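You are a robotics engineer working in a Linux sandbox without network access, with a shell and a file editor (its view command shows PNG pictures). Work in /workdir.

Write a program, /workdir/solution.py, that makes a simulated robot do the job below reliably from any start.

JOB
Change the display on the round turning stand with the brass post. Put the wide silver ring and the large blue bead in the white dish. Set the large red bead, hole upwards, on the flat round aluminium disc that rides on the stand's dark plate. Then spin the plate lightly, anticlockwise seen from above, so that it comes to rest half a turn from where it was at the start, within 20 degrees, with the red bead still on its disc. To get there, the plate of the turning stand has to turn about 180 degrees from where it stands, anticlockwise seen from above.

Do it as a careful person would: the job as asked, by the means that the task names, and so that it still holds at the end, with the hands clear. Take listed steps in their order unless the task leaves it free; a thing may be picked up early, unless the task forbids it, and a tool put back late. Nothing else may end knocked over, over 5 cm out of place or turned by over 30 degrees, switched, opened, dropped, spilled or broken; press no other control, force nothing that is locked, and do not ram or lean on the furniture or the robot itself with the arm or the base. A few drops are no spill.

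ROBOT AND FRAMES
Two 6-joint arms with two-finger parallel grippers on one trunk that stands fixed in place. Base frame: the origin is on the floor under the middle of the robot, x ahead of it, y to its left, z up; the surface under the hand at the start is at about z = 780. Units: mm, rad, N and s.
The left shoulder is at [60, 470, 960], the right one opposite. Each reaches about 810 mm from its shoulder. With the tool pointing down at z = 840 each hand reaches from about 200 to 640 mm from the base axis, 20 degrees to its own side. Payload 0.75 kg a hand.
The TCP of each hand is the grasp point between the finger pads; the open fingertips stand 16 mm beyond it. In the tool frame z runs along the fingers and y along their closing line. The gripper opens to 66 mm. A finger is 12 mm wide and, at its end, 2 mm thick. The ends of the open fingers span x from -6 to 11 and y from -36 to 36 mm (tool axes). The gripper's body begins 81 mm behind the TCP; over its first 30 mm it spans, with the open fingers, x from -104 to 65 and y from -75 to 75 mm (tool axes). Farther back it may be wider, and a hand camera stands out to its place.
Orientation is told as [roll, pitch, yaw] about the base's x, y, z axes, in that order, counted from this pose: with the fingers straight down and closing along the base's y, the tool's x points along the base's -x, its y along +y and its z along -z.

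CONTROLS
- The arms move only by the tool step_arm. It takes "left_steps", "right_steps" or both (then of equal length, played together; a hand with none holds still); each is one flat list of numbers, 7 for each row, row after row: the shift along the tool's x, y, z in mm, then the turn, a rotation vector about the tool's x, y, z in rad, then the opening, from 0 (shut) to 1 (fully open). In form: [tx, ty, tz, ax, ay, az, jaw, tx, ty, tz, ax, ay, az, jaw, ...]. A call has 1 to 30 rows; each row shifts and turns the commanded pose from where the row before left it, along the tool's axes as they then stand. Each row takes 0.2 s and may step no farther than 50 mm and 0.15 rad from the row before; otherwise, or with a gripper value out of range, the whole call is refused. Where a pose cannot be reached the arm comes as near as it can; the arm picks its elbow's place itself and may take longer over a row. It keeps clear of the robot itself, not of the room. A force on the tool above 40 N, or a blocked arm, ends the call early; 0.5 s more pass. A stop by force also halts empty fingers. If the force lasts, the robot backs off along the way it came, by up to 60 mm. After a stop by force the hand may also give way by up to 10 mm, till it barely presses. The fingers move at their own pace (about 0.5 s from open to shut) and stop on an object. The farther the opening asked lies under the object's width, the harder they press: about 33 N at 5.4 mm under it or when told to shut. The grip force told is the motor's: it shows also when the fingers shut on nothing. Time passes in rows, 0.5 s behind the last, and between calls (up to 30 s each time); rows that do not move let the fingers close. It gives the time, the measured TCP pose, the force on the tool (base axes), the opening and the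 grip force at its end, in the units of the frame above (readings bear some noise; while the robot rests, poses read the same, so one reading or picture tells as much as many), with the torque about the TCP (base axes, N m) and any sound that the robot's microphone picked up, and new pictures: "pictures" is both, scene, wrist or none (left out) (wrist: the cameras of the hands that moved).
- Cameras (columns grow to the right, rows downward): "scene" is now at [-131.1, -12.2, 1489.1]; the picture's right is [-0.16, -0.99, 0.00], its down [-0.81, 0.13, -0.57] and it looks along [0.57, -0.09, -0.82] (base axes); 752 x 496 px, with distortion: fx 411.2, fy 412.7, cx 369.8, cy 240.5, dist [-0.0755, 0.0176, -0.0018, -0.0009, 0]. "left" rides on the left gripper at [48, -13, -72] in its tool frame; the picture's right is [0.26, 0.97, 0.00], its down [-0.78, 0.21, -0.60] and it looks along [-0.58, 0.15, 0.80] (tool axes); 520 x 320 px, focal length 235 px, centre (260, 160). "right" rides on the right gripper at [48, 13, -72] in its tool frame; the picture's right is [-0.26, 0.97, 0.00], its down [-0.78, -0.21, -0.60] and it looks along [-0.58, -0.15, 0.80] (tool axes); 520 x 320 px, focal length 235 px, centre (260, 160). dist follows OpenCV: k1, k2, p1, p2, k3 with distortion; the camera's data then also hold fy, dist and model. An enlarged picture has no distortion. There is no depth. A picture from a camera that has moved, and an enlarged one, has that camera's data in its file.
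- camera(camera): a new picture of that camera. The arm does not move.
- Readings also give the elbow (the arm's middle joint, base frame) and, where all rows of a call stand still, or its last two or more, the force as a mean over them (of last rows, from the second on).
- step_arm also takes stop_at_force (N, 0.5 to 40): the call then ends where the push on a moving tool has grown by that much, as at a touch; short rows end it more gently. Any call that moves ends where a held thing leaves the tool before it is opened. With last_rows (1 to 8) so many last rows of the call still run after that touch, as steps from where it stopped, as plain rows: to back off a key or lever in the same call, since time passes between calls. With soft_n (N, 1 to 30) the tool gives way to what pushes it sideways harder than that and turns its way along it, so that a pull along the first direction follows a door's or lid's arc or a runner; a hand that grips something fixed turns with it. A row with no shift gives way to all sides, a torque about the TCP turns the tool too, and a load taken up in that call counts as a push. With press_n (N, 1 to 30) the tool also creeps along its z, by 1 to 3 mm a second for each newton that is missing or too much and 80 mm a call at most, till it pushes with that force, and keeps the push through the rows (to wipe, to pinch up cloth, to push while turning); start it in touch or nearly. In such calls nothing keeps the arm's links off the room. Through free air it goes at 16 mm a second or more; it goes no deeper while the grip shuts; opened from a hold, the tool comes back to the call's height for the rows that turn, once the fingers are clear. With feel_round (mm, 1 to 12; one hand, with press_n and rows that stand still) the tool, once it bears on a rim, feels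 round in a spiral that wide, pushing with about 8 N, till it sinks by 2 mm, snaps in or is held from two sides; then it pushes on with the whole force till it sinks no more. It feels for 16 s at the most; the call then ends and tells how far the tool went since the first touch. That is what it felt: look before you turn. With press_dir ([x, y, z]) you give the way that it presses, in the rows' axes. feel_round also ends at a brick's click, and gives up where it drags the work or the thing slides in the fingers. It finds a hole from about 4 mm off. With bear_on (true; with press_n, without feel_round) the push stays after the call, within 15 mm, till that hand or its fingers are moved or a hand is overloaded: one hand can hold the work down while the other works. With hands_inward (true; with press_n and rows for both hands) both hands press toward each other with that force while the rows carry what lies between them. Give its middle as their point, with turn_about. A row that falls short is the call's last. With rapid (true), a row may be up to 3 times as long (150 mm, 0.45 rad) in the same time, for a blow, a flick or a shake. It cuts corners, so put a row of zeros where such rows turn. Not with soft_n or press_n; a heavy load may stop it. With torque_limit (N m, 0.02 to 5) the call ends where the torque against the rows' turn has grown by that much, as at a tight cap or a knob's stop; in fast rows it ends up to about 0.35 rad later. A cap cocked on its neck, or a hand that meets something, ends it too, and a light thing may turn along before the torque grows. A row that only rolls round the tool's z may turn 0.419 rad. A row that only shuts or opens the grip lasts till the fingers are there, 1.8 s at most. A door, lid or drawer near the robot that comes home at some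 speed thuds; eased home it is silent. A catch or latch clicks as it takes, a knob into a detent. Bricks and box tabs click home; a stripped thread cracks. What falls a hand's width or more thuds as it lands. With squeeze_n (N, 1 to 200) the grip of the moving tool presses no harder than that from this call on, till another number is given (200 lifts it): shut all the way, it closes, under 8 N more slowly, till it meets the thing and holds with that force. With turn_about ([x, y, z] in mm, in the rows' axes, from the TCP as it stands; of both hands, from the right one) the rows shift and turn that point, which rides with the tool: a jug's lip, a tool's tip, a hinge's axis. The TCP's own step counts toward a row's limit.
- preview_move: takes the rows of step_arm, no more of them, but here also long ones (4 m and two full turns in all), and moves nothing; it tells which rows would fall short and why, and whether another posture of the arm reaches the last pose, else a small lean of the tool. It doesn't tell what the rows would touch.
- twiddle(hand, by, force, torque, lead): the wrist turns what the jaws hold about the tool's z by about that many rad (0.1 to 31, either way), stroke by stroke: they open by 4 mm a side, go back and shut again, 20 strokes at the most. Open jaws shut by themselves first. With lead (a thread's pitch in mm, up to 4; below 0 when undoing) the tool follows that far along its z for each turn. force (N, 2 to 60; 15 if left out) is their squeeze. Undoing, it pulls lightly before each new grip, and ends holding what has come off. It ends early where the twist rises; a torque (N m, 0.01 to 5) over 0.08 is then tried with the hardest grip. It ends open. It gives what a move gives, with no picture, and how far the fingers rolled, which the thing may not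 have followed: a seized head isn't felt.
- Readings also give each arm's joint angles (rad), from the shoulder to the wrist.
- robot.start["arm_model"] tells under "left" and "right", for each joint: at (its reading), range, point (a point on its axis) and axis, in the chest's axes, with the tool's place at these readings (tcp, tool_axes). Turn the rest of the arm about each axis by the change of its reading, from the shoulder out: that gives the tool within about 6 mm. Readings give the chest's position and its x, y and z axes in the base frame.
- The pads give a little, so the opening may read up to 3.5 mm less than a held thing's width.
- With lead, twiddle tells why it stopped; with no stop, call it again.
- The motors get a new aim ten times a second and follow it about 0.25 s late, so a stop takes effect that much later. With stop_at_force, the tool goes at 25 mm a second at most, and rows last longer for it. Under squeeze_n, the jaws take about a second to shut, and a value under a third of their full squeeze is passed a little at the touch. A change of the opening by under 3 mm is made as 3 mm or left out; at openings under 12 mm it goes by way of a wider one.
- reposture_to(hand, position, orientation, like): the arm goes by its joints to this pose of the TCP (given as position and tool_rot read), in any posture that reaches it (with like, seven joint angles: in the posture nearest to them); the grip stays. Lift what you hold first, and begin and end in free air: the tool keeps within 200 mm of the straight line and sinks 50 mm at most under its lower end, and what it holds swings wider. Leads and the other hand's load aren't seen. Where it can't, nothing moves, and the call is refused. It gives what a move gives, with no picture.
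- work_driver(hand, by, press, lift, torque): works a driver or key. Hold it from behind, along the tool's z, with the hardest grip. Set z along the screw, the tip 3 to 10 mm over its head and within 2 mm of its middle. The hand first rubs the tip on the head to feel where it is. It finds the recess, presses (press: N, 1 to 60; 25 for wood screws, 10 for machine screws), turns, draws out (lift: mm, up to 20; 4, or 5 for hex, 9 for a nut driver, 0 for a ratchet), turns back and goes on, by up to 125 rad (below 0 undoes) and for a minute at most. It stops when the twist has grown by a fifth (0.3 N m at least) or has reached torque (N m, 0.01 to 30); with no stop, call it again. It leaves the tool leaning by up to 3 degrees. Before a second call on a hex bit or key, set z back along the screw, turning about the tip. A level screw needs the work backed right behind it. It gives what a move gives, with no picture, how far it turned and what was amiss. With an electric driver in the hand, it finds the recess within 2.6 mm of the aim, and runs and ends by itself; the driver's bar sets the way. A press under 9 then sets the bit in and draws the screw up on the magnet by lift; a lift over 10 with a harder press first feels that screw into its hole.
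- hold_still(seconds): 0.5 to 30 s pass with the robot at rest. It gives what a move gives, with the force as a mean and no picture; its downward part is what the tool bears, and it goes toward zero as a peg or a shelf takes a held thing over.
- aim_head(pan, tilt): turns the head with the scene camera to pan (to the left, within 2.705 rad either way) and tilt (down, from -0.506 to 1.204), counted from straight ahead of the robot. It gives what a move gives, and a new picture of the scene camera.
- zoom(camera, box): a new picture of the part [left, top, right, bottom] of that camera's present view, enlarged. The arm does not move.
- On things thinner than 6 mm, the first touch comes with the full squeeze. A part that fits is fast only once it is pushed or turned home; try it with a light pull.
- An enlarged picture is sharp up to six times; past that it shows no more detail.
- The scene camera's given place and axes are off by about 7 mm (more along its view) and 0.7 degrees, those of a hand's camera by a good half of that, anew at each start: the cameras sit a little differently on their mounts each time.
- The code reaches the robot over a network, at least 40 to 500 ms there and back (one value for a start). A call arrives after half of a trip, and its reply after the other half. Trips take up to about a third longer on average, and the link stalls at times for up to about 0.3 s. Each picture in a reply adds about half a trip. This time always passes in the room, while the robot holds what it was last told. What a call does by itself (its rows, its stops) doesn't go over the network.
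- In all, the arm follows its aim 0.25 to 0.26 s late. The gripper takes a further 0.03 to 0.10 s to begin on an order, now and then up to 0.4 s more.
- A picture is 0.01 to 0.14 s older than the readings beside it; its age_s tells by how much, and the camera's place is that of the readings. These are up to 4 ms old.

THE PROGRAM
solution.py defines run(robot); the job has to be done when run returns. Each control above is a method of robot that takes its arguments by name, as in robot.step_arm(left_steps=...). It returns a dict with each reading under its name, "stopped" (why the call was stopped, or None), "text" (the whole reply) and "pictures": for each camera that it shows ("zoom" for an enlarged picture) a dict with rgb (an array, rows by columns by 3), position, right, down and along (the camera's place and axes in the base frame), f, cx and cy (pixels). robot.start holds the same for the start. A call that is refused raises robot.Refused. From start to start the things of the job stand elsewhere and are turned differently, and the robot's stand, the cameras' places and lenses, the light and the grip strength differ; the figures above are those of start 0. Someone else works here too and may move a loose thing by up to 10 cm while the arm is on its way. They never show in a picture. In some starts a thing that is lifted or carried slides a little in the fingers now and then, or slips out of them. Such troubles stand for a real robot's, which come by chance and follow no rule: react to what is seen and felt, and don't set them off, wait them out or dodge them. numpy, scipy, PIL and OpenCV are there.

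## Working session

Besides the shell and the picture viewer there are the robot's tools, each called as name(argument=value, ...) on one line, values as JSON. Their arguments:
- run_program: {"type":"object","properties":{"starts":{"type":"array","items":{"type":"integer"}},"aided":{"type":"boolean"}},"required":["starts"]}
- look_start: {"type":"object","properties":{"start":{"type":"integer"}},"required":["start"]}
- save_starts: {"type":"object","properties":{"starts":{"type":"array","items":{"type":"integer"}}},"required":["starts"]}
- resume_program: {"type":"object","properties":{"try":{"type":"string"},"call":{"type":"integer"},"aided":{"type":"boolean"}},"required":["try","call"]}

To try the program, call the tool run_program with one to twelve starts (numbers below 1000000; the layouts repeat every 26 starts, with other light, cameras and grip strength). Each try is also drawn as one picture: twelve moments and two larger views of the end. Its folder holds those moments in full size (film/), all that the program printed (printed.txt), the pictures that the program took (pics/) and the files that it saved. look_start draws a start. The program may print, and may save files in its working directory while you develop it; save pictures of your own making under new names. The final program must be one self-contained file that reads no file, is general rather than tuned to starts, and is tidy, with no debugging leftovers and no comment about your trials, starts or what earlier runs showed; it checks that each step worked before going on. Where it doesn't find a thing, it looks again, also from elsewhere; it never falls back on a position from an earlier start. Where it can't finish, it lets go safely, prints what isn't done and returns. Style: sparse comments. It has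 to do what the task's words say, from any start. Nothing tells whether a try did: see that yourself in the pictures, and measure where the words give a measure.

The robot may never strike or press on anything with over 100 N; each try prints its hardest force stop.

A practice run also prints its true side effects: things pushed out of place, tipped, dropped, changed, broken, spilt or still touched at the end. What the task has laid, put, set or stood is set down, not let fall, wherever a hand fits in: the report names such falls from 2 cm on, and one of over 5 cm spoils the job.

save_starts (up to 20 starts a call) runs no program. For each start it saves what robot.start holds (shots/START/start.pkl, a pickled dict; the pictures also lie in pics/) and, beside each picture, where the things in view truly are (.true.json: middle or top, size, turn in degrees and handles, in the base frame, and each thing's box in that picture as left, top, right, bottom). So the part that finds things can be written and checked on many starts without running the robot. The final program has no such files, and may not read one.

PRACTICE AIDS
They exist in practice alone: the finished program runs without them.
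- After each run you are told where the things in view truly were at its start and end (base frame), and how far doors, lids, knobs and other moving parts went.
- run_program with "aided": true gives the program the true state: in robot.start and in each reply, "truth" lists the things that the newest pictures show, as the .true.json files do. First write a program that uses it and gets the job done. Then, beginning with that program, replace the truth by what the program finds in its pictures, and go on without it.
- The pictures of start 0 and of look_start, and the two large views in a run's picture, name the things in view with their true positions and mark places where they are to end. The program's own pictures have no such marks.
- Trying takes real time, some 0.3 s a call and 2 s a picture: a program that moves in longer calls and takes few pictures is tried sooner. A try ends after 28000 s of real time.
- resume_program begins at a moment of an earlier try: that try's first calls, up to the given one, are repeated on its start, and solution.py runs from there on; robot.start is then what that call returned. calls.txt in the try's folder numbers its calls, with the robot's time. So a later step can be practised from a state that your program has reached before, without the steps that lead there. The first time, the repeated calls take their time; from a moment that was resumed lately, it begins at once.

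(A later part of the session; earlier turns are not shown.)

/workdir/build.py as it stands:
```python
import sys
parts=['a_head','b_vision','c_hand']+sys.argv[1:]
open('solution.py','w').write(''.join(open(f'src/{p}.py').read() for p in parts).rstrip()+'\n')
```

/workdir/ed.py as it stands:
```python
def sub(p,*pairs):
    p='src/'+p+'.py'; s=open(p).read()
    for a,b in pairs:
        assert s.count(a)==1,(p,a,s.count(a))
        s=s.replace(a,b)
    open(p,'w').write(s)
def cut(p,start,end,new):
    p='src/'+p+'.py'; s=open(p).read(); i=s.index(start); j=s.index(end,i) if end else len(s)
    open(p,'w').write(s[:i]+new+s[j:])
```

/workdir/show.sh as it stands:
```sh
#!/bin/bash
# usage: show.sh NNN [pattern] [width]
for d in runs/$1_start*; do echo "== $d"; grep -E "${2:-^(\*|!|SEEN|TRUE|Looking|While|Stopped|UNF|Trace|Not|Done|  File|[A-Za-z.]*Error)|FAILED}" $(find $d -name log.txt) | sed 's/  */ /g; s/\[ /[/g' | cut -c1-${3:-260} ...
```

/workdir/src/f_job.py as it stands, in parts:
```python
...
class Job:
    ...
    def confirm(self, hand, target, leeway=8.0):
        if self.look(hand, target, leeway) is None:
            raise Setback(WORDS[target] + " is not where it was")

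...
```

View /tmp/m.png

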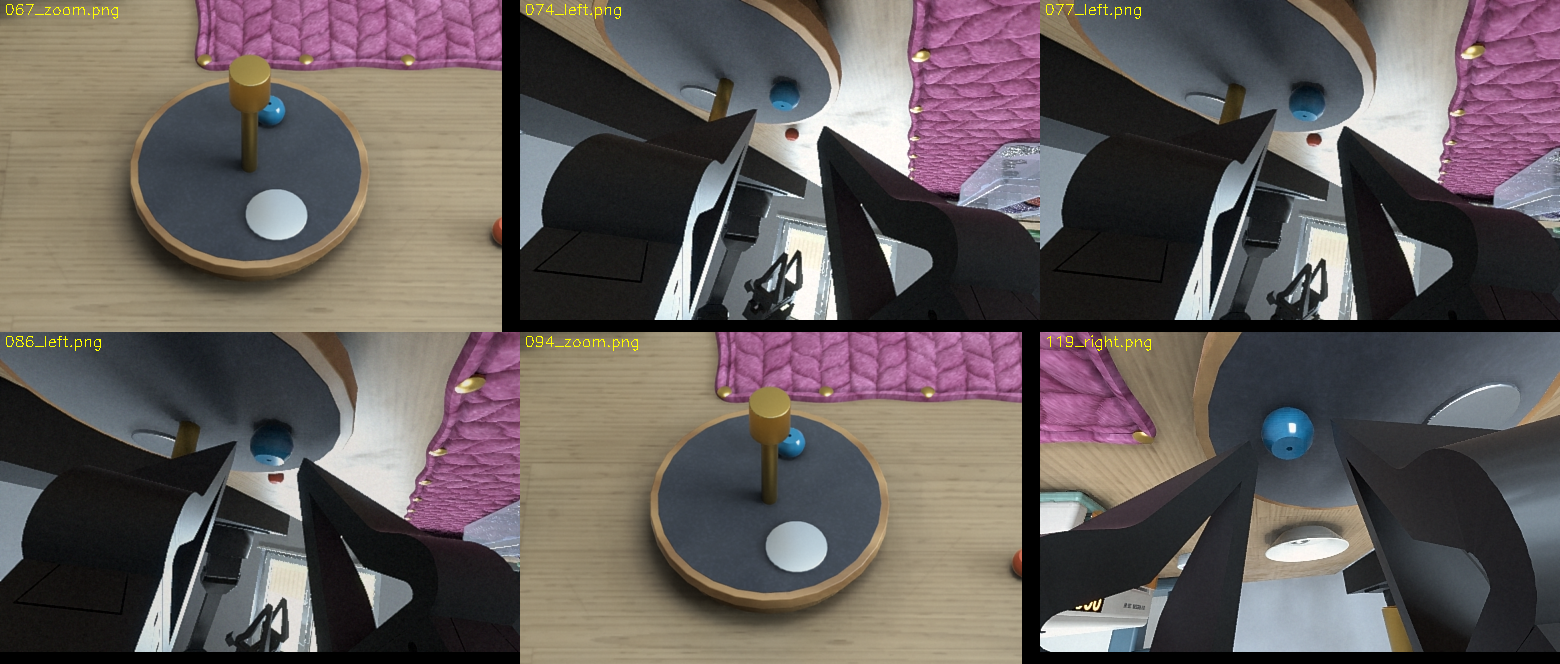

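```bash
cd /workdir && python - <<'EOF'
import sys; sys.path.insert(0,'/workdir')
from ed import *
sub('f_job',('" is not where it was"','" is not seen where it was"'))
EOF
python build.py d_bench e_plan f_job x_dbg x_drop && python -c "import solution"
```

```text
(no output)
```

run_program(starts=[219,20,7], aided=true)

```text
start 219: the program ran to its end; ended at 410 s after 336 calls; force stops 0; side effects: none; picture: runs/029_start219/film.png
truly, at the start (base frame, mm): wide silver ring middle [460.0, 10.0, 815.0], turned 6.0 degrees; trinket dish middle [378.0, 221.0, 792.0], turned -41.0 degrees; large blue ceramic bead middle [402.0, 63.0, 819.0], turned -141.0 degrees; large red ceramic bead middle [355.0, -95.0, 787.0], turned 122.0 degrees; aluminium pendant blank middle [376.0, 1.0, 813.0], turned 131.0 degrees; plate of the turning stand middle [410.0, 0.0, 813.0], turned to -0.0 degrees (shut 0.0, open 360.0); turning display stand middle [410.0, 0.0, 790.0], turned -90.0 degrees; start key of the UV lamp middle [615.0, 125.0, 869.0], slid to -0.0 (shut 0.0, open 2.0); mould of pink resin gel middle [555.0, 300.0, 788.0], turned -90.0 degrees; tray of the UV lamp middle [615.0, 165.0, 802.0], slid to 0.0 (shut 0.0, open 92.0); UV resin lamp middle [645.0, 165.0, 824.0], turned -90.0 degrees; silver flower link middle [622.0, -194.0, 788.0], turned -42.0 degrees; lever of the embossing press middle [627.0, 452.0, 1015.0], turned to -0.0 degrees (shut 0.0, open 76.0); spool of rust brown waxed thread middle [660.0, -255.0, 805.0], turned -90.0 degrees
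truly, at the end (base frame, mm): wide silver ring middle [389.0, 209.0, 791.0], turned 84.0 degrees; trinket dish middle [378.0, 221.0, 792.0], turned -41.0 degrees; large blue ceramic bead middle [362.0, 234.0, 797.0], turned -38.0 degrees; large red ceramic bead middle [445.0, 0.0, 822.0], turned -119.0 degrees; aluminium pendant blank middle [445.0, 0.0, 813.0], turned -45.0 degrees; plate of the turning stand middle [411.0, -1.0, 813.0], turned to 183.8 degrees (shut 0.0, open 360.0); mould of pink resin gel middle [555.0, 300.0, 788.0], turned -90.0 degrees; brass bangle middle [380.0, -600.0, 784.0], turned -90.0 degrees; lever of the embossing press middle [627.0, 452.0, 1015.0], turned to -0.0 degrees (shut 0.0, open 76.0); ram of the press middle [625.0, 490.0, 927.0], slid to -0.0 (shut 0.0, open 40.0); silver flower link middle [609.0, -201.0, 789.0], turned -114.0 degrees; start key of the UV lamp middle [615.0, 125.0, 869.0], slid to -0.0 (shut 0.0, open 2.0); turning display stand middle [411.0, -1.0, 790.0], turned -90.0 degrees; tray of the UV lamp middle [615.0, 165.0, 802.0], slid to 0.0 (shut 0.0, open 92.0); spool of purple and white waxed thread middle [661.0, -356.0, 805.0], turned -90.0 degrees; spool of rust brown waxed thread middle [660.0, -255.0, 805.0], turned -90.0 degrees
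truly, parts that move: plate of the turning stand turns from 0 (shut) to 360 (open) degrees: -0 at the start, -2.2 to 183.8 on the way, 183.8 at the end; start key of the UV lamp slides from 0 (shut) to 2 (open) mm: -0 at the start, -0 to -0 on the way, -0 at the end; tray of the UV lamp slides from 0 (shut) to 92 (open) mm: 0 at the start, 0 to 0 on the way, 0 at the end; lever of the embossing press turns from 0 (shut) to 76 (open) degrees: -0 at the start, -0 to -0 on the way, -0 at the end; ram of the press slides from 0 (shut) to 40 (open) mm: -0 at the start, -0 to -0 on the way, -0 at the end
Looking again, because dropped on purpose
Looking again, because dropped on purpose
Looking again, because dropped on purpose
Done; the plate turned 184 degrees.

start 20: the program ran to its end; ended at 416 s after 322 calls; force stops 0; side effects: large blue ceramic bead was let fall 3 cm into its place; picture: runs/029_start20/film.png
truly, at the start (base frame, mm): wide silver ring middle [403.0, -84.0, 815.0], turned 115.0 degrees; trinket dish middle [287.0, 52.0, 792.0], turned -5.0 degrees; large blue ceramic bead middle [349.0, -68.0, 819.0], turned -37.0 degrees; large red ceramic bead middle [281.0, -194.0, 787.0], turned -111.0 degrees; aluminium pendant blank middle [310.0, -110.0, 813.0], turned -164.0 degrees; plate of the turning stand middle [360.0, -100.0, 813.0], turned to -0.0 degrees (shut 0.0, open 360.0); turning display stand middle [360.0, -100.0, 790.0], turned -90.0 degrees; start key of the UV lamp middle [565.0, 25.0, 869.0], slid to -0.0 (shut 0.0, open 2.0); silver flower link middle [559.0, -301.0, 789.0], turned -114.0 degrees; silver flower link middle [572.0, -294.0, 788.0], turned -42.0 degrees; spool of rust brown waxed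 thread middle [610.0, -355.0, 805.0], turned -90.0 degrees; tray of the UV lamp middle [565.0, 65.0, 802.0], slid to 0.0 (shut 0.0, open 92.0); UV resin lamp middle [595.0, 65.0, 824.0], turned -90.0 degrees; spool of purple and white waxed thread middle [611.0, -456.0, 805.0], turned -90.0 degrees; mould of pink resin gel middle [505.0, 200.0, 788.0], turned -90.0 degrees; bead box middle [630.0, -400.0, 805.0], turned -90.0 degrees
truly, at the end (base frame, mm): wide silver ring middle [284.0, 38.0, 791.0], turned -117.0 degrees; trinket dish middle [284.0, 51.0, 792.0], turned -5.0 degrees; large blue ceramic bead middle [284.0, 64.0, 797.0], turned -1.0 degrees; large red ceramic bead middle [408.0, -95.0, 822.0], turned 17.0 degrees; aluminium pendant blank middle [409.0, -92.0, 813.0], turned 13.0 degrees; plate of the turning stand middle [360.0, -100.0, 813.0], turned to 178.3 degrees (shut 0.0, open 360.0); lever of the embossing press middle [577.0, 352.0, 1015.0], turned to -0.0 degrees (shut 0.0, open 76.0); ram of the press middle [575.0, 390.0, 927.0], slid to -0.0 (shut 0.0, open 40.0); turning display stand middle [360.0, -100.0, 790.0], turned -90.0 degrees; mould of pink resin gel middle [505.0, 200.0, 788.0], turned -90.0 degrees; silver flower link middle [559.0, -301.0, 789.0], turned -114.0 degrees; spool of rust brown waxed thread middle [610.0, -355.0, 805.0], turned -90.0 degrees; spool of purple and white waxed thread middle [611.0, -456.0, 805.0], turned -90.0 degrees; bead box middle [630.0, -400.0, 805.0], turned -90.0 degrees; spool of black waxed thread middle [651.0, -378.0, 804.0], turned -90.0 degrees; brass bangle middle [330.0, -700.0, 784.0], turned -90.0 degrees
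truly, parts that move: plate of the turning stand turns from 0 (shut) to 360 (open) degrees: -0 at the start, -0 to 178.3 on the way, 178.3 at the end; start key of the UV lamp slides from 0 (shut) to 2 (open) mm: -0 at the start, -0 to -0 on the way, -0 at the end; tray of the UV lamp slides from 0 (shut) to 92 (open) mm: 0 at the start, 0 to 0 on the way, 0 at the end; lever of the embossing press turns from 0 (shut) to 76 (open) degrees: -0 at the start, -0 to -0 on the way, -0 at the end; ram of the press slides from 0 (shut) to 40 (open) mm: -0 at the start, -0 to -0 on the way, -0 at the end
Looking again, because dropped on purpose
Looking again, because dropped on purpose
Looking again, because dropped on purpose
Done; the plate turned 178 degrees.

start 7: the program ran to its end; ended at 1061 s after 794 calls; force stops 0; side effects: wide silver ring was let fall 3 cm into its place; picture: runs/029_start7/film.png
truly, at the start (base frame, mm): wide silver ring middle [409.0, -50.0, 815.0], turned 13.0 degrees; trinket dish middle [277.0, 130.0, 792.0], turned -54.0 degrees; large blue ceramic bead middle [360.0, -100.0, 819.0], turned 41.0 degrees; large red ceramic bead middle [262.0, -262.0, 787.0], turned -110.0 degrees; aluminium pendant blank middle [318.0, -50.0, 813.0], turned -90.0 degrees; plate of the turning stand middle [360.0, -50.0, 813.0], turned to -0.0 degrees (shut 0.0, open 360.0); turning display stand middle [360.0, -50.0, 790.0], turned -90.0 degrees; start key of the UV lamp middle [565.0, 75.0, 869.0], slid to -0.0 (shut 0.0, open 2.0); tray of the UV lamp middle [565.0, 115.0, 802.0], slid to 0.0 (shut 0.0, open 92.0); UV resin lamp middle [595.0, 115.0, 824.0], turned -90.0 degrees; mould of pink resin gel middle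 [505.0, 250.0, 788.0], turned -90.0 degrees; silver flower link middle [559.0, -252.0, 789.0], turned -114.0 degrees; silver flower link middle [572.0, -244.0, 788.0], turned -42.0 degrees; spool of rust brown waxed thread middle [610.0, -305.0, 805.0], turned -90.0 degrees; spool of purple and white waxed thread middle [611.0, -406.0, 805.0], turned -90.0 degrees; bead box middle [630.0, -350.0, 805.0], turned -90.0 degrees
truly, at the end (base frame, mm): wide silver ring middle [351.0, -142.0, 783.0], turned -57.0 degrees; trinket dish middle [277.0, 130.0, 792.0], turned -54.0 degrees; large blue ceramic bead middle [291.0, 114.0, 795.0], turned -146.0 degrees; large red ceramic bead middle [262.0, -262.0, 787.0], turned -110.0 degrees; aluminium pendant blank middle [331.0, -28.0, 813.0], turned -83.0 degrees; plate of the turning stand middle [360.0, -50.0, 813.0], turned to 9.3 degrees (shut 0.0, open 360.0); mould of pink resin gel middle [505.0, 250.0, 788.0], turned -90.0 degrees; lever of the embossing press middle [577.0, 402.0, 1015.0], turned to -0.0 degrees (shut 0.0, open 76.0); ram of the press middle [575.0, 440.0, 927.0], slid to -0.0 (shut 0.0, open 40.0); turning display stand middle [360.0, -50.0, 790.0], turned -90.0 degrees; brass bangle middle [330.0, -650.0, 784.0], turned -90.0 degrees; spool of rust brown waxed thread middle [610.0, -305.0, 805.0], turned -90.0 degrees; spool of purple and white waxed thread middle [611.0, -406.0, 805.0], turned -90.0 degrees; bead box middle [630.0, -350.0, 805.0], turned -90.0 degrees; tray of the UV lamp middle [565.0, 115.0, 802.0], slid to 0.0 (shut 0.0, open 92.0); start key of the UV lamp middle [565.0, 75.0, 869.0], slid to -0.0 (shut 0.0, open 2.0)
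truly, parts that move: plate of the turning stand turns from 0 (shut) to 360 (open) degrees: -0 at the start, -0.9 to 10.3 on the way, 9.3 at the end; start key of the UV lamp slides from 0 (shut) to 2 (open) mm: -0 at the start, -0 to -0 on the way, -0 at the end; tray of the UV lamp slides from 0 (shut) to 92 (open) mm: 0 at the start, 0 to 0 on the way, 0 at the end; lever of the embossing press turns from 0 (shut) to 76 (open) degrees: -0 at the start, -0 to -0 on the way, -0 at the end; ram of the press slides from 0 (shut) to 40 (open) mm: -0 at the start, -0 to -0 on the way, -0 at the end
Looking again, because dropped on purpose
Looking again, because dropped on purpose
Looking again, because the silver ring is not seen where it was
Looking again, because the silver ring is not seen where it was
Looking again, because the silver ring is not seen where it was
Looking again, because the silver ring is not seen where it was
Looking again, because the silver ring is not seen where it was
Looking again, because the silver ring is not seen where it was
Looking again, because the silver ring is not seen where it was
Looking again, because the silver ring is not seen where it was
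Looking again, because the silver ring is not seen where it was
Looking again, because the silver ring is not seen where it was
Looking again, because the silver ring is not seen where it was
Looking again, because the silver ring is not seen where it was
Looking again, because the silver ring is not seen where it was
Looking again, because the silver ring is not seen where it was
Looking again, because the silver ring is not seen where it was
Looking again, because the silver ring is not seen where it was
Looking again, because the silver ring is not seen where it was
Stopped, because too many steps went wrong
Not done: the silver ring is not seen in the dish; the red bead is not seen upright on the disc; the plate was last seen turned by 9 degrees
```

```bash
cd /workdir && ./show.sh 029 '^(\* plan|\* miss|!|SEEN|Looking|While|Stopped)|FAILED' 330 | sed -E 's/stand \[[0-9 -]*\] e\[[^]]*\] dish \[[0-9 -]*\] e\[[^]]*\] //; s/missing \[\] //' | uniq
```

```text
== runs/029_start20
SEEN disc [310 -110 813] e[-0.1 -0.4] red [281 -194 787] e[1.2 -1.4] blue [349 -68 819] e[-0.2 -0.8] ring [403 -84 815] e[-0.9 -0. ] hole 5 turned 0.0 -0.0 call 7 t 7
* plan blue left 7.3 [348.8 -72.3 815.5] p 0.3 118 dish [285.4 28.9 791.5] p 0.3 117
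! drop blue [294. 15.3 829.3]
Looking again, because dropped on purpose
* missing after left ['blue']
* missing after right ['blue']
SEEN disc [310 -110 813] e[-0. -0.5] red [281 -194 787] e[1.1 -1.4] ring [403 -84 815] e[-0.9 0.1] blue [284 65 797] e[-1.5 1.8] tilt 90 hole 5 turned 0.0 0.2 call 82 t 108
* plan ring right 4.1 [400.4 -86.2 812.8] p 0.15 363 dish [284.7 36.2 788.8] p 0.15 276
! drop ring [381.9 -32.5 819.1]
Looking again, because dropped on purpose
SEEN disc [312 -116 813] e[-0.3 -0.8] red [281 -194 787] e[1.2 -1.4] blue [284 65 797] e[0.3 -1.1] tilt 90 ring [389 -4 783] e[-0.1 0.6] tilt 180 hole 5 turned 8.5 8.7 call 135 t 184
* plan ring left 2.4 [388.5 -7.6 781.5] p 0.3 94 dish [285.3 33.2 789.5] p 0.3 102
SEEN disc [312 -116 813] e[-0.3 -0.8] red [281 -194 787] e[1.1 -1.4] blue [284 64 797] e[-0.6 -0.7] tilt 90 ring [284 38 791] e[-2.6 -1.8] tilt 180 hole 5 turned 8.5 8.7 call 189 t 246
* plan red right 7.9 [282. -197. 782.8] p 0.15 230 disc [311.7 -118.6 817.8] p 0.15 219
! drop red [299.3 -155.8 828.3]
Looking again, because dropped on purpose
* missing after left ['red']
SEEN disc [312 -116 813] e[-0.3 -0.8] blue [284 64 797] e[-0.6 -0.6] tilt 90 ring [284 38 791] e[-2.6 -1.7] tilt 180 red [260 -184 787] e[-0. -1.2] hole 5 turned 8.5 8.7 call 244 t 315
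* plan red right 7.5 [259.6 -186.8 782.8] p 0.15 249 disc [311.7 -118.6 817.8] p 0.15 219
SEEN disc [314 -120 813] e[0.3 -0.7] red [315 -117 822] e[0.8 -1.1] blue [284 64 797] e[-0.6 -0.7] tilt 90 ring [284 38 791] e[-2.7 -1.8] tilt 180 hole 6 turned 13.5 13.3 call 298 t 377
* missing after scene ['red']
SEEN disc [409 -92 813] e[-0.7 -0.1] blue [284 64 797] e[-0.7 -0.7] tilt 90 ring [284 38 791] e[-2.7 -1.7] tilt 180 red [408 -95 822] e[0.9 -0.9] hole 10 turned 178.0 178.3 call 322 t 415
* misses [8.1 10.1 11.1 12.6] 1.6625255859473584
== runs/029_start219
* missing after scene ['ring']
SEEN disc [376 1 813] e[-0.2 0.2] red [355 -95 787] e[-0.8 0.1] blue [402 63 819] e[0.7 -0.6] ring [460 10 815] e[0.3 0.4] hole 5 turned 0.0 -0.0 call 18 t 23
* plan blue left 8.4 [393.3 62.8 814.8] p 0.15 129 dish [357.5 234.5 790.8] p 0.15 141
! drop blue [377.7 133.6 827.1]
Looking again, because dropped on purpose
* missing after left ['blue']
SEEN disc [376 0 813] e[-0.2 0.6] red [355 -95 787] e[-0.8 -0. ] ring [460 11 815] e[-1.3 -0.6] blue [375 140 789] e[0.8 2.8] tilt 90 hole 5 turned 1.0 1.0 call 63 t 81
* plan blue left 7.6 [365.9 143.8 782. ] p 0.0 88 dish [356.9 234.9 790. ] p 0.0 141
SEEN disc [376 0 813] e[-0.2 0.6] red [355 -95 787] e[-0.8 0. ] blue [362 234 797] e[3.9 1.1] tilt 90 ring [460 11 815] e[-1.3 -0.6] hole 5 turned 1.0 1.0 call 111 t 136
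* plan ring left 4.2 [447.9 9.1 814.2] p 0.45 70 dish [381.7 210.5 790.2] p 0.45 141
! drop ring [421.6 89.4 834.9]
Looking again, because dropped on purpose
SEEN disc [376 2 813] e[-0.2 -0.1] red [355 -95 787] e[-0.7 -0. ] blue [362 234 797] e[3.9 1.2] tilt 90 ring [430 91 783] e[-1. 1.3] hole 5 turned -1.5 -1.4 call 156 t 197
* plan ring left 5.3 [419. 90.7 782.2] p 0.45 88 dish [381.7 210.5 790.2] p 0.45 141
SEEN disc [376 2 813] e[-0.2 -0.2] red [355 -95 787] e[-0.8 0.1] blue [362 234 797] e[4. 1.1] tilt 90 ring [389 209 791] e[1.2 -1.2] hole 2 turned -1.5 -1.4 call 208 t 251
* plan red right 7.7 [345.1 -92.8 783.5] p 0.3 232 disc [367.2 3.2 818.5] p 0.3 192
! drop red [357.3 -43.5 828.5]
Looking again, because dropped on purpose
SEEN disc [376 -1 813] e[-0.3 0.3] blue [362 234 797] e[4. 1.1] tilt 90 ring [389 209 791] e[1.2 -1.1] red [371 -48 819] e[1.5 -1.9] hole 5 turned 3.5 3.6 call 258 t 316
* plan red right 7.3 [363.4 -47.8 815.5] p 0.3 234 disc [367.1 0.6 818.5] p 0.3 191
SEEN disc [376 -2 813] e[-0.3 0.2] red [376 -2 822] e[0.5 0. ] blue [362 234 797] e[4. 1.1] tilt 90 ring [389 209 791] e[1.2 -1.1] hole 5 turned 5.0 5.2 call 306 t 369
* missing after scene ['red']
SEEN disc [445 0 813] e[-0.9 -0.3] blue [362 234 797] e[4. 1.3] tilt 90 ring [389 209 791] e[1.2 -0.9] red [445 0 822] e[1. 0.] hole 6 turned 184.0 183.8 call 336 t 409
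* misses [6.6 6.9 10.7 14.5] 1.81863271781764
== runs/029_start7
* missing after scene ['ring']
SEEN disc [318 -50 813] e[0.2 0.1] red [262 -262 787] e[-0.2 1.2] blue [360 -100 819] e[0. 0.1] ring [409 -50 815] e[0.7 -0.7] hole 5 turned 0.0 -0.0 call 19 t 22
* plan blue right 6.3 [351.9 -97.2 815.5] p 0.3 231 dish [269.9 113.7 791.5] p 0.3 265
! drop blue [265.7 8.7 828.1]
Looking again, because dropped on purpose
* missing after scene ['ring']
SEEN disc [335 -24 813] e[-0.2 -0.3] red [262 -262 787] e[-0. 1.3] blue [276 3 787] e[-0.8 1.1] ring [409 -51 815] e[0.4 -0.6] hole 3 turned -1.0 -0.9 call 78 t 95
* plan blue left 7.2 [266.2 5.7 782. ] p 0.0 -36 dish [282.9 117.8 790. ] p 0.0 122
* missing after scene ['ring']
SEEN disc [335 -24 813] e[-0.2 -0.3] red [262 -262 787] e[-0.1 1.2] blue [291 114 795] e[1.6 -0.8] ring [409 -51 815] e[0.4 -0.6] hole 3 turned -1.0 -0.9 call 141 t 172
* plan ring right -3.5 [398.9 -48.8 813.5] p 0.3 320 stand [276.2 -137.2 781.5] p 0.3 236
! drop ring [350.6 -129.6 828.5]
Looking again, because dropped on purpose
* missing after left ['ring']
SEEN disc [331 -28 813] e[0.2 -0.4] red [262 -262 787] e[-0.1 1.1] blue [291 114 795] e[1.6 -1. ] ring [351 -142 783] e[-7.5 23. ] tilt 180 hole 5 turned 9.5 9.3 call 206 t 258
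* plan ring right 3.8 [336.1 -115.4 814.2] p 0.45 232 dish [269.5 146.6 790.2] p 0.45 281
 look 26 r ring FAILED [15 48] rest [85 95] tip [-0.1 -0.1 0.1] tgt [-3.6 -17.8] call 215
Looking again, because the silver ring is not seen where it was
* missing after left ['ring']
SEEN disc [331 -28 813] e[0.2 -0.4] red [262 -262 787] e[-0. 1.2] blue [291 114 795] e[1.6 -1. ] ring [351 -142 783] e[-7.2 23.2] tilt 180 hole 3 turned 9.5 9.3 call 242 t 306
* plan ring right 3.5 [337.2 -116.3 814.2] p 0.45 202 dish [269.5 146.6 790.2] p 0.45 281
 look 33 r ring FAILED [17 48] rest [100 100] tip [0. -0.1 -0. ] tgt [-4. -11.4] call 251
Looking again, because the silver ring is not seen where it was
* missing after left ['ring']
SEEN disc [331 -28 813] e[0.1 -0.4] red [262 -262 787] e[-0. 1.3] blue [291 114 795] e[1.6 -1. ] ring [351 -142 783] e[-7.5 23.2] tilt 180 hole 3 turned 9.0 9.3 call 278 t 352
* plan ring right 3.1 [334.9 -114.7 814.2] p 0.45 262 dish [269.5 146.6 790.2] p 0.45 281
 look 40 r ring FAILED [12 48] rest [111 127] tip [0. 0.1 -0. ] tgt [-1.8 4.9] call 287
Looking again, because the silver ring is not seen where it was
* missing after left ['ring']
SEEN disc [331 -28 813] e[0.2 -0.4] red [262 -262 787] e[0. 1.2] blue [291 114 795] e[1.6 -0.8] ring [351 -142 783] e[-7.5 22.9] tilt 180 hole 3 turned 9.5 9.3 call 315 t 402
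* plan ring right 2.7 [333.5 -115.2 814.2] p 0.45 292 dish [269.5 146.6 790.2] p 0.45 281
 look 47 r ring FAILED [22 48] rest [260 302] tip [0. 0. 0.] tgt [-3.1 -14.8] call 324
Looking again, because the silver ring is not seen where it was
* missing after left ['ring']
SEEN disc [331 -28 813] e[0.2 -0.4] red [262 -262 787] e[-0. 1.4] blue [291 114 795] e[1.6 -1. ] ring [351 -142 783] e[-7.2 23. ] tilt 180 hole 3 turned 9.5 9.3 call 351 t 454
* plan ring right 2.3 [332.8 -115.9 814.2] p 0.45 322 dish [269.5 146.6 790.2] p 0.45 281
 look 54 r ring FAILED [15 48] rest [130 147] tip [-0. 0.1 -0.1] tgt [6.6 1.8] call 360
Looking again, because the silver ring is not seen where it was
* missing after left ['ring']
SEEN disc [331 -28 813] e[0.1 -0.4] red [262 -262 787] e[-0.1 1.3] blue [291 114 795] e[1.6 -1. ] ring [351 -142 783] e[-7.3 22.7] tilt 180 hole 3 turned 9.5 9.3 call 387 t 507
* plan ring right 0.9 [337.6 -118.1 814.9] p 0.6 172 dish [269.4 146.9 790.9] p 0.6 281
 look 61 r ring FAILED [22 48] rest [74 74] tip [-0.1 -0.1 -0.1] tgt [-7.2 -9.8] call 396
Looking again, because the silver ring is not seen where it was
* missing after left ['ring']
SEEN disc [331 -28 813] e[0.1 -0.4] red [262 -262 787] e[-0.1 1.2] blue [291 114 795] e[1.7 -1. ] ring [351 -142 783] e[-7.3 22.8] tilt 180 hole 3 turned 9.5 9.3 call 424 t 555
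* plan ring right 0.3 [336.3 -115.5 814.2] p 0.45 232 dish [269.5 146.6 790.2] p 0.45 281
 look 68 r ring FAILED [11 48] rest [83 93] tip [-0.2 -0.1 -0. ] tgt [-4.9 -17.5] call 433
Looking again, because the silver ring is not seen where it was
* missing after left ['ring']
SEEN disc [331 -28 813] e[0.1 -0.4] red [262 -262 787] e[-0. 1.2] blue [291 114 795] e[1.6 -1. ] ring [351 -142 783] e[-7.3 23. ] tilt 180 hole 3 turned 9.5 9.3 call 461 t 602
* plan ring right -0.3 [335.1 -114.8 814.2] p 0.45 262 dish [269.5 146.6 790.2] p 0.45 281
 look 75 r ring FAILED [10 48] rest [109 125] tip [-0. -0.1 -0.1] tgt [5.6 -3.2] call 470
Looking again, because the silver ring is not seen where it was
* missing after left ['ring']
SEEN disc [331 -28 813] e[0.2 -0.4] red [262 -262 787] e[0.1 1.7] blue [291 114 795] e[1.6 -0.9] ring [351 -142 783] e[-7.4 23. ] tilt 180 hole 2 turned 9.5 9.3 call 496 t 651
* plan ring right -0.6 [337. -116.4 814.2] p 0.45 202 dish [269.5 146.6 790.2] p 0.45 281
 look 82 r ring FAILED [22 48] rest [94 94] tip [-0.1 -0.1 -0.1] tgt [-4.4 -12.2] call 505
Looking again, because the silver ring is not seen where it was
* missing after left ['ring']
SEEN disc [331 -28 813] e[0.1 -0.4] red [262 -262 787] e[-0. 1.2] blue [291 114 795] e[1.6 -1. ] ring [351 -142 783] e[-7.3 22.8] tilt 180 hole 3 turned 9.5 9.3 call 532 t 697
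* plan ring right -1.2 [333.8 -115.2 814.2] p 0.45 292 dish [269.5 146.6 790.2] p 0.45 281
 look 89 r ring FAILED [11 48] rest [261 301] tip [0. 0.1 0.1] tgt [-4.7 -12.9] call 541
Looking again, because the silver ring is not seen where it was
* missing after left ['ring']
SEEN disc [331 -28 813] e[0.1 -0.4] red [262 -262 787] e[-0. 1.2] blue [291 114 795] e[1.6 -0.9] ring [351 -142 783] e[-7.6 23. ] tilt 180 hole 3 turned 9.5 9.3 call 567 t 747
* plan ring right -1.8 [332.4 -115.9 814.2] p 0.45 322 dish [269.5 146.6 790.2] p 0.45 281
 look 96 r ring FAILED [15 48] rest [130 146] tip [-0. 0.1 0.1] tgt [7.5 1.5] call 576
Looking again, because the silver ring is not seen where it was
* missing after left ['ring']
SEEN disc [331 -28 813] e[0.2 -0.3] red [262 -262 787] e[-0. 1.2] blue [291 114 795] e[1.6 -0.8] ring [351 -142 783] e[-7.3 23. ] tilt 180 hole 3 turned 9.5 9.3 call 603 t 800
* plan ring right -4.0 [337.6 -117.8 814.9] p 0.6 172 dish [269.5 146.9 790.9] p 0.6 281
 look 104 r ring FAILED [20 48] rest [46 48] tip [-0.1 -0. 0. ] tgt [-2.6 -0.4] call 615
Looking again, because the silver ring is not seen where it was
* missing after left ['ring']
SEEN disc [331 -28 813] e[0.2 -0.4] red [262 -262 787] e[-0.1 1.2] blue [291 114 795] e[1.6 -0.9] ring [351 -142 783] e[-7.3 22.8] tilt 180 hole 3 turned 9.5 9.3 call 642 t 850
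* plan ring right -4.8 [336.3 -115.5 814.2] p 0.45 232 dish [269.5 146.6 790.2] p 0.45 281
 look 111 r ring FAILED [17 48] rest [84 93] tip [-0.1 -0. -0. ] tgt [-3.1 -18. ] call 651
Looking again, because the silver ring is not seen where it was
* missing after left ['ring']
SEEN disc [331 -28 813] e[0.1 -0.4] red [262 -262 787] e[-0.1 1.2] blue [291 114 795] e[1.6 -1. ] ring [351 -142 783] e[-7.4 22.8] tilt 180 hole 5 turned 9.5 9.3 call 678 t 897
* plan ring right -5.4 [337. -116.6 814.2] p 0.45 202 dish [269.5 146.6 790.2] p 0.45 281
 look 118 r ring FAILED [11 47] rest [99 99] tip [-0. 0. 0.1] tgt [-5.5 -9.9] call 687
Looking again, because the silver ring is not seen where it was
* missing after left ['ring']
SEEN disc [331 -28 813] e[0.1 -0.4] red [262 -262 787] e[-0.1 1.2] blue [291 114 795] e[1.7 -1. ] ring [351 -142 783] e[-7.4 22.9] tilt 180 hole 3 turned 9.5 9.3 call 714 t 943
* plan ring right -5.7 [335. -114.9 814.2] p 0.45 262 dish [269.5 146.6 790.2] p 0.45 281
 look 125 r ring FAILED [13 48] rest [108 122] tip [-0.1 -0. -0.1] tgt [8.2 -3.5] call 723
Looking again, because the silver ring is not seen where it was
* missing after left ['ring']
SEEN disc [331 -28 813] e[0.1 -0.4] red [262 -262 787] e[-0. 1.3] blue [291 114 795] e[1.6 -0.8] ring [351 -142 783] e[-7.4 22.8] tilt 180 hole 3 turned 9.5 9.3 call 751 t 993
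* plan ring left -6.4 [337.5 -118.6 815.5] p 0.75 160 dish [253.6 131.3 791.5] p 0.75 -14
 look 130 l ring FAILED [10 48] rest [123 123] tip [-0. -0.2 0.1] tgt [-12.9 -3.5] call 754
Looking again, because the silver ring is not seen where it was
* missing after left ['ring']
SEEN disc [331 -28 813] e[0.2 -0.4] red [262 -262 787] e[-0.1 1.2] blue [291 114 795] e[1.6 -0.9] ring [351 -142 783] e[-7.4 22.9] tilt 180 hole 3 turned 9.5 9.3 call 781 t 1035
* plan ring right -6.3 [333.6 -115.2 814.2] p 0.45 292 dish [269.5 146.6 790.2] p 0.45 281
 look 137 r ring FAILED [12 48] rest [256 304] tip [0.2 0.1 0.1] tgt [-3.9 -13. ] call 790
Looking again, because the silver ring is not seen where it was
Stopped, because too many steps went wrong
* misses [9.5 9.6 9.9 13.5] 2.5689889834504775
```

```bash
cd /workdir; ls; wc -l src/*; cat src/d_bench.py
```

```text
build.py
dev.py
ed.py
fitfinger.py
fitfinger2.py
lib.sh
lib0.py
mont.py
pics
runs
shots
show.sh
solution.py
solution_v1.py
src
src_v1
src_v2
src_v3
start0
t1.py
t10.py
t11.py
t12.py
t13.py
t14.py
t2.py
t3.py
t4.py
t5.py
t6.py
t7.py
t8.py
t9.py
tab.py
   87 src/a_head.py
  259 src/b_vision.py
  246 src/c_hand.py
  138 src/d_bench.py
  117 src/e_plan.py
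  295 src/f_job.py
   26 src/x_aid.py
   56 src/x_dbg.py
   14 src/x_drop.py
   16 src/x_exp.py
   24 src/x_flick.py
   30 src/x_id.py
   30 src/x_keep.py
   42 src/x_knob.py
   23 src/x_rim.py
 1403 total


# ---------------------------------------------------------------- the bench and the things on it

class Bench:
    """Where the things are: the middles of the small ones, of the plate's top and of the dish's rim."""

    def __init__(self):
        self.places, self.hole = {}, UP

    def near(self, points, name, reach):
        return apart(points, self.places[name]) < reach if name in self.places else np.zeros(points.shape[:-1], bool)

    def resting(self, name, points):
        """The middle of this thing if it lay over these points."""
        if name not in HALF:
            height = np.full(points.shape[:-1], PLATE_Z if name == "stand" else DISH_RIM_Z)
        else:
            height = np.where(self.near(points, "stand", RADIUS["stand"] - 2), PLATE_Z, TABLE_Z)
            height = np.where(self.near(points, "dish", RADIUS["dish"] - 5), DISH_FLOOR_Z, height)
            height = height + HALF[name] + 2 * HALF["disc"] * (self.near(points, "disc", 17) & (name != "disc"))
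        return np.concatenate([points[..., :2], height[..., None]], -1)

    def outline(self, view, name, place):
        if name == "stand":
            return stand_outline(view, place)
        if name == "dish":
            return [circle(place, RADIUS[name], PALE, 96)]
        if name == "ring":
            return [circle(place + 0.8 * UP, RADIUS[name] - HALF[name], GREY, 48, width=2 * HALF[name])]
        if name == "disc":
            return [circle(place + HALF[name] * UP, RADIUS[name], GREY, 48)]
        return bead_outline(view, place, PATTERNS[name][0])

    def covered(self, view, points):
        """Which of these points the stand or a bead hides."""
        hidden, rays = np.zeros(len(points), bool), points - view.position
        for name, place in self.places.items():
            if name == "stand":
                share = (PLATE_Z - view.position[2]) / np.minimum(rays[:, 2:], -1e-6)
                over_plate = apart(view.position + share * rays, place) < RADIUS[name]
                hidden |= behind_post(view.position, points, place) | (over_plate & (points[:, 2] < PLATE_Z - 4))
            elif name in ("blue", "red"):
                toward = place - view.position
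                hidden |= ((norm(np.cross(unit(rays), toward)) < RADIUS[name] + 1) & (norm(rays) > norm(toward))
                           & (norm(points - place) > RADIUS[name] + 4))
        return hidden

    def guesses(self, view, name, middle, half):
        """The few places on the level of `middle` where the picture looks most like this thing."""
        (colour, *radii), step = PATTERNS[name], 1.0 if name in HALF else 2.5
        points, colours, seen = view.plan(middle, np.add(half, max(radii)), step)
        seen &= ~self.covered(view, points.reshape(-1, 3)).reshape(seen.shape)
        level, score, count = np.where(seen, colours @ colour, np.nan), 0, 4
        for way in heading(np.radians(np.arange(0, 360, 15))):
            inner, *outer = (np.roll(level, np.rint(-r * way[:2] / step).astype(int), (0, 1)) for r in radii)
            likeness = np.tanh((inner - outer) / 40).mean(axis=0)
            score, count = score + np.nan_to_num(likeness), count + np.isfinite(likeness)
        places = self.resting(name, points)
        valid = np.all(np.abs(points - middle)[..., :2] <= half, -1) & (np.abs(places[..., 2] - middle[2]) < 4)
        for other in ("disc", "red", "blue") if name == "ring" else ():
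            valid &= ~self.near(points, other, 16)
        score = score / count * valid
        for _ in range(3):
            best = np.unravel_index(np.argmax(score), score.shape)
            if score[best] > 0.37:
                yield places[best]
            score[apart(points, points[best]) < RADIUS[name]] = 0

    def confirm(self, eye, name, guess):
        """Note the thing's exact place if a close-up shows its outline near the guess."""
        view = eye.close(guess, RADIUS[name] + 5)

        def model(x):
            seen_by = View(view.picture, view.position + x[2] * (guess - view.position), view.axes)
            return seen_by, self.outline(seen_by, name, guess + at(x, 0))

        x, _, counts = fit(model, [4, 4, 0.012], 10, eye.hidden)
        place, (agree, visible) = guess + at(x, 0), counts.sum(axis=0)
        if agree < max(0.5 * visible, 20) or (name in TINTS and not has_tint(view, name, place)):
            return False
        if name == "red":
            hole = hole_direction(view, place)
            if hole is None and visible < 46:
                return False
            # A hole that does not show lies across the view.
            self.hole = unit(np.cross(UP, view.position - guess)) if hole is None else hole
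        self.places[name] = self.resting(name, place)
        return True

    def find(self, eye, name):
        """Seek a thing on the plate, in the dish and on the table."""
        for base, ground in (("stand", PLATE_Z), ("dish", DISH_FLOOR_Z)):
            if name in HALF and base in self.places and eye.wide.holds(eye.wide.project(self.places[base])):
                middle, half = at(self.places[base], ground + HALF[name]), RADIUS[base]
                if any(self.confirm(eye, name, g) for g in self.guesses(eye.close(middle, half), name, middle, half)):
                    return True
        near, far = 160.0, self.places["stand"][0] + CLUTTER_BEHIND if "stand" in self.places else 650.0
        middle = np.array([(near + far) / 2, 0.0, 0.0])
        middle = at(middle, TABLE_Z + HALF[name]) if name in HALF else self.resting(name, middle)
        return any(self.confirm(eye, name, g) for g in self.guesses(eye.wide, name, middle, ((far - near) / 2, 420)))

    def find_missing(self, eye):
        for name in self.missing():
            self.find(eye, name)

    def missing(self):
        return [name for name in PATTERNS if name not in self.places]

    def lying(self, name):
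        return name == "red" and abs(self.hole[2]) < np.cos(0.5)

    def in_place(self, name):
        base, reach = ("disc", 10) if name == "red" else ("dish", 42)
        return name in self.places and self.near(self.places[name], base, reach) and not self.lying(name)

    def obstacles(self, without, ground=TABLE_Z):
        """Points to keep away from, and by how much; those that don't rise above `ground` are left out."""
        stand = self.places["stand"]
        parts = [(line(stand, at(stand, KNOB_LOW), None, 11)[0], POST_R + 4)]
        parts += [(circle(at(stand, z), KNOB_R, None, 12)[0], 4) for z in (KNOB_LOW, KNOB_TOP - 12, KNOB_TOP)]
        parts += [(circle(stand - depth * UP, r, None, 64)[0], 0) for depth, r in ((0, 76), (0, 55), (12, 76))]
        parts += [(line(np.array([x, -400, z]), np.array([x, 400, z]), None, 50)[0], 4)
                  for x, z in zip(stand[0] + CLUTTER_BEHIND + np.array([0, 22, 22]), (815, 845, CLUTTER_Z))]
        for name, place in self.places.items():
            if name == "dish":
                parts += [(circle(place - depth * UP, r, None, 48)[0], 2) for depth, r in ((0, 54), (9, 45))]
            elif name in ("ring", "disc") and name != without:
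                parts.append((circle(place, RADIUS[name] - HALF[name], None, 28)[0], HALF[name] + 0.5))
            elif name in HALF and name != without:
                parts.append((place[None], RADIUS[name] + 1))
        points, margins = np.concatenate([p for p, _ in parts]), np.concatenate([np.full(len(p), r) for p, r in parts])
        rising = points[:, 2] + margins > ground + 1
        return points[rising], margins[rising]

    def gap(self, point, *without):
        """How far this point lies from the edge of the nearest thing."""
        return min([apart(point, p) - RADIUS[n] for n, p in self.places.items() if n not in without] + [100.0])
```

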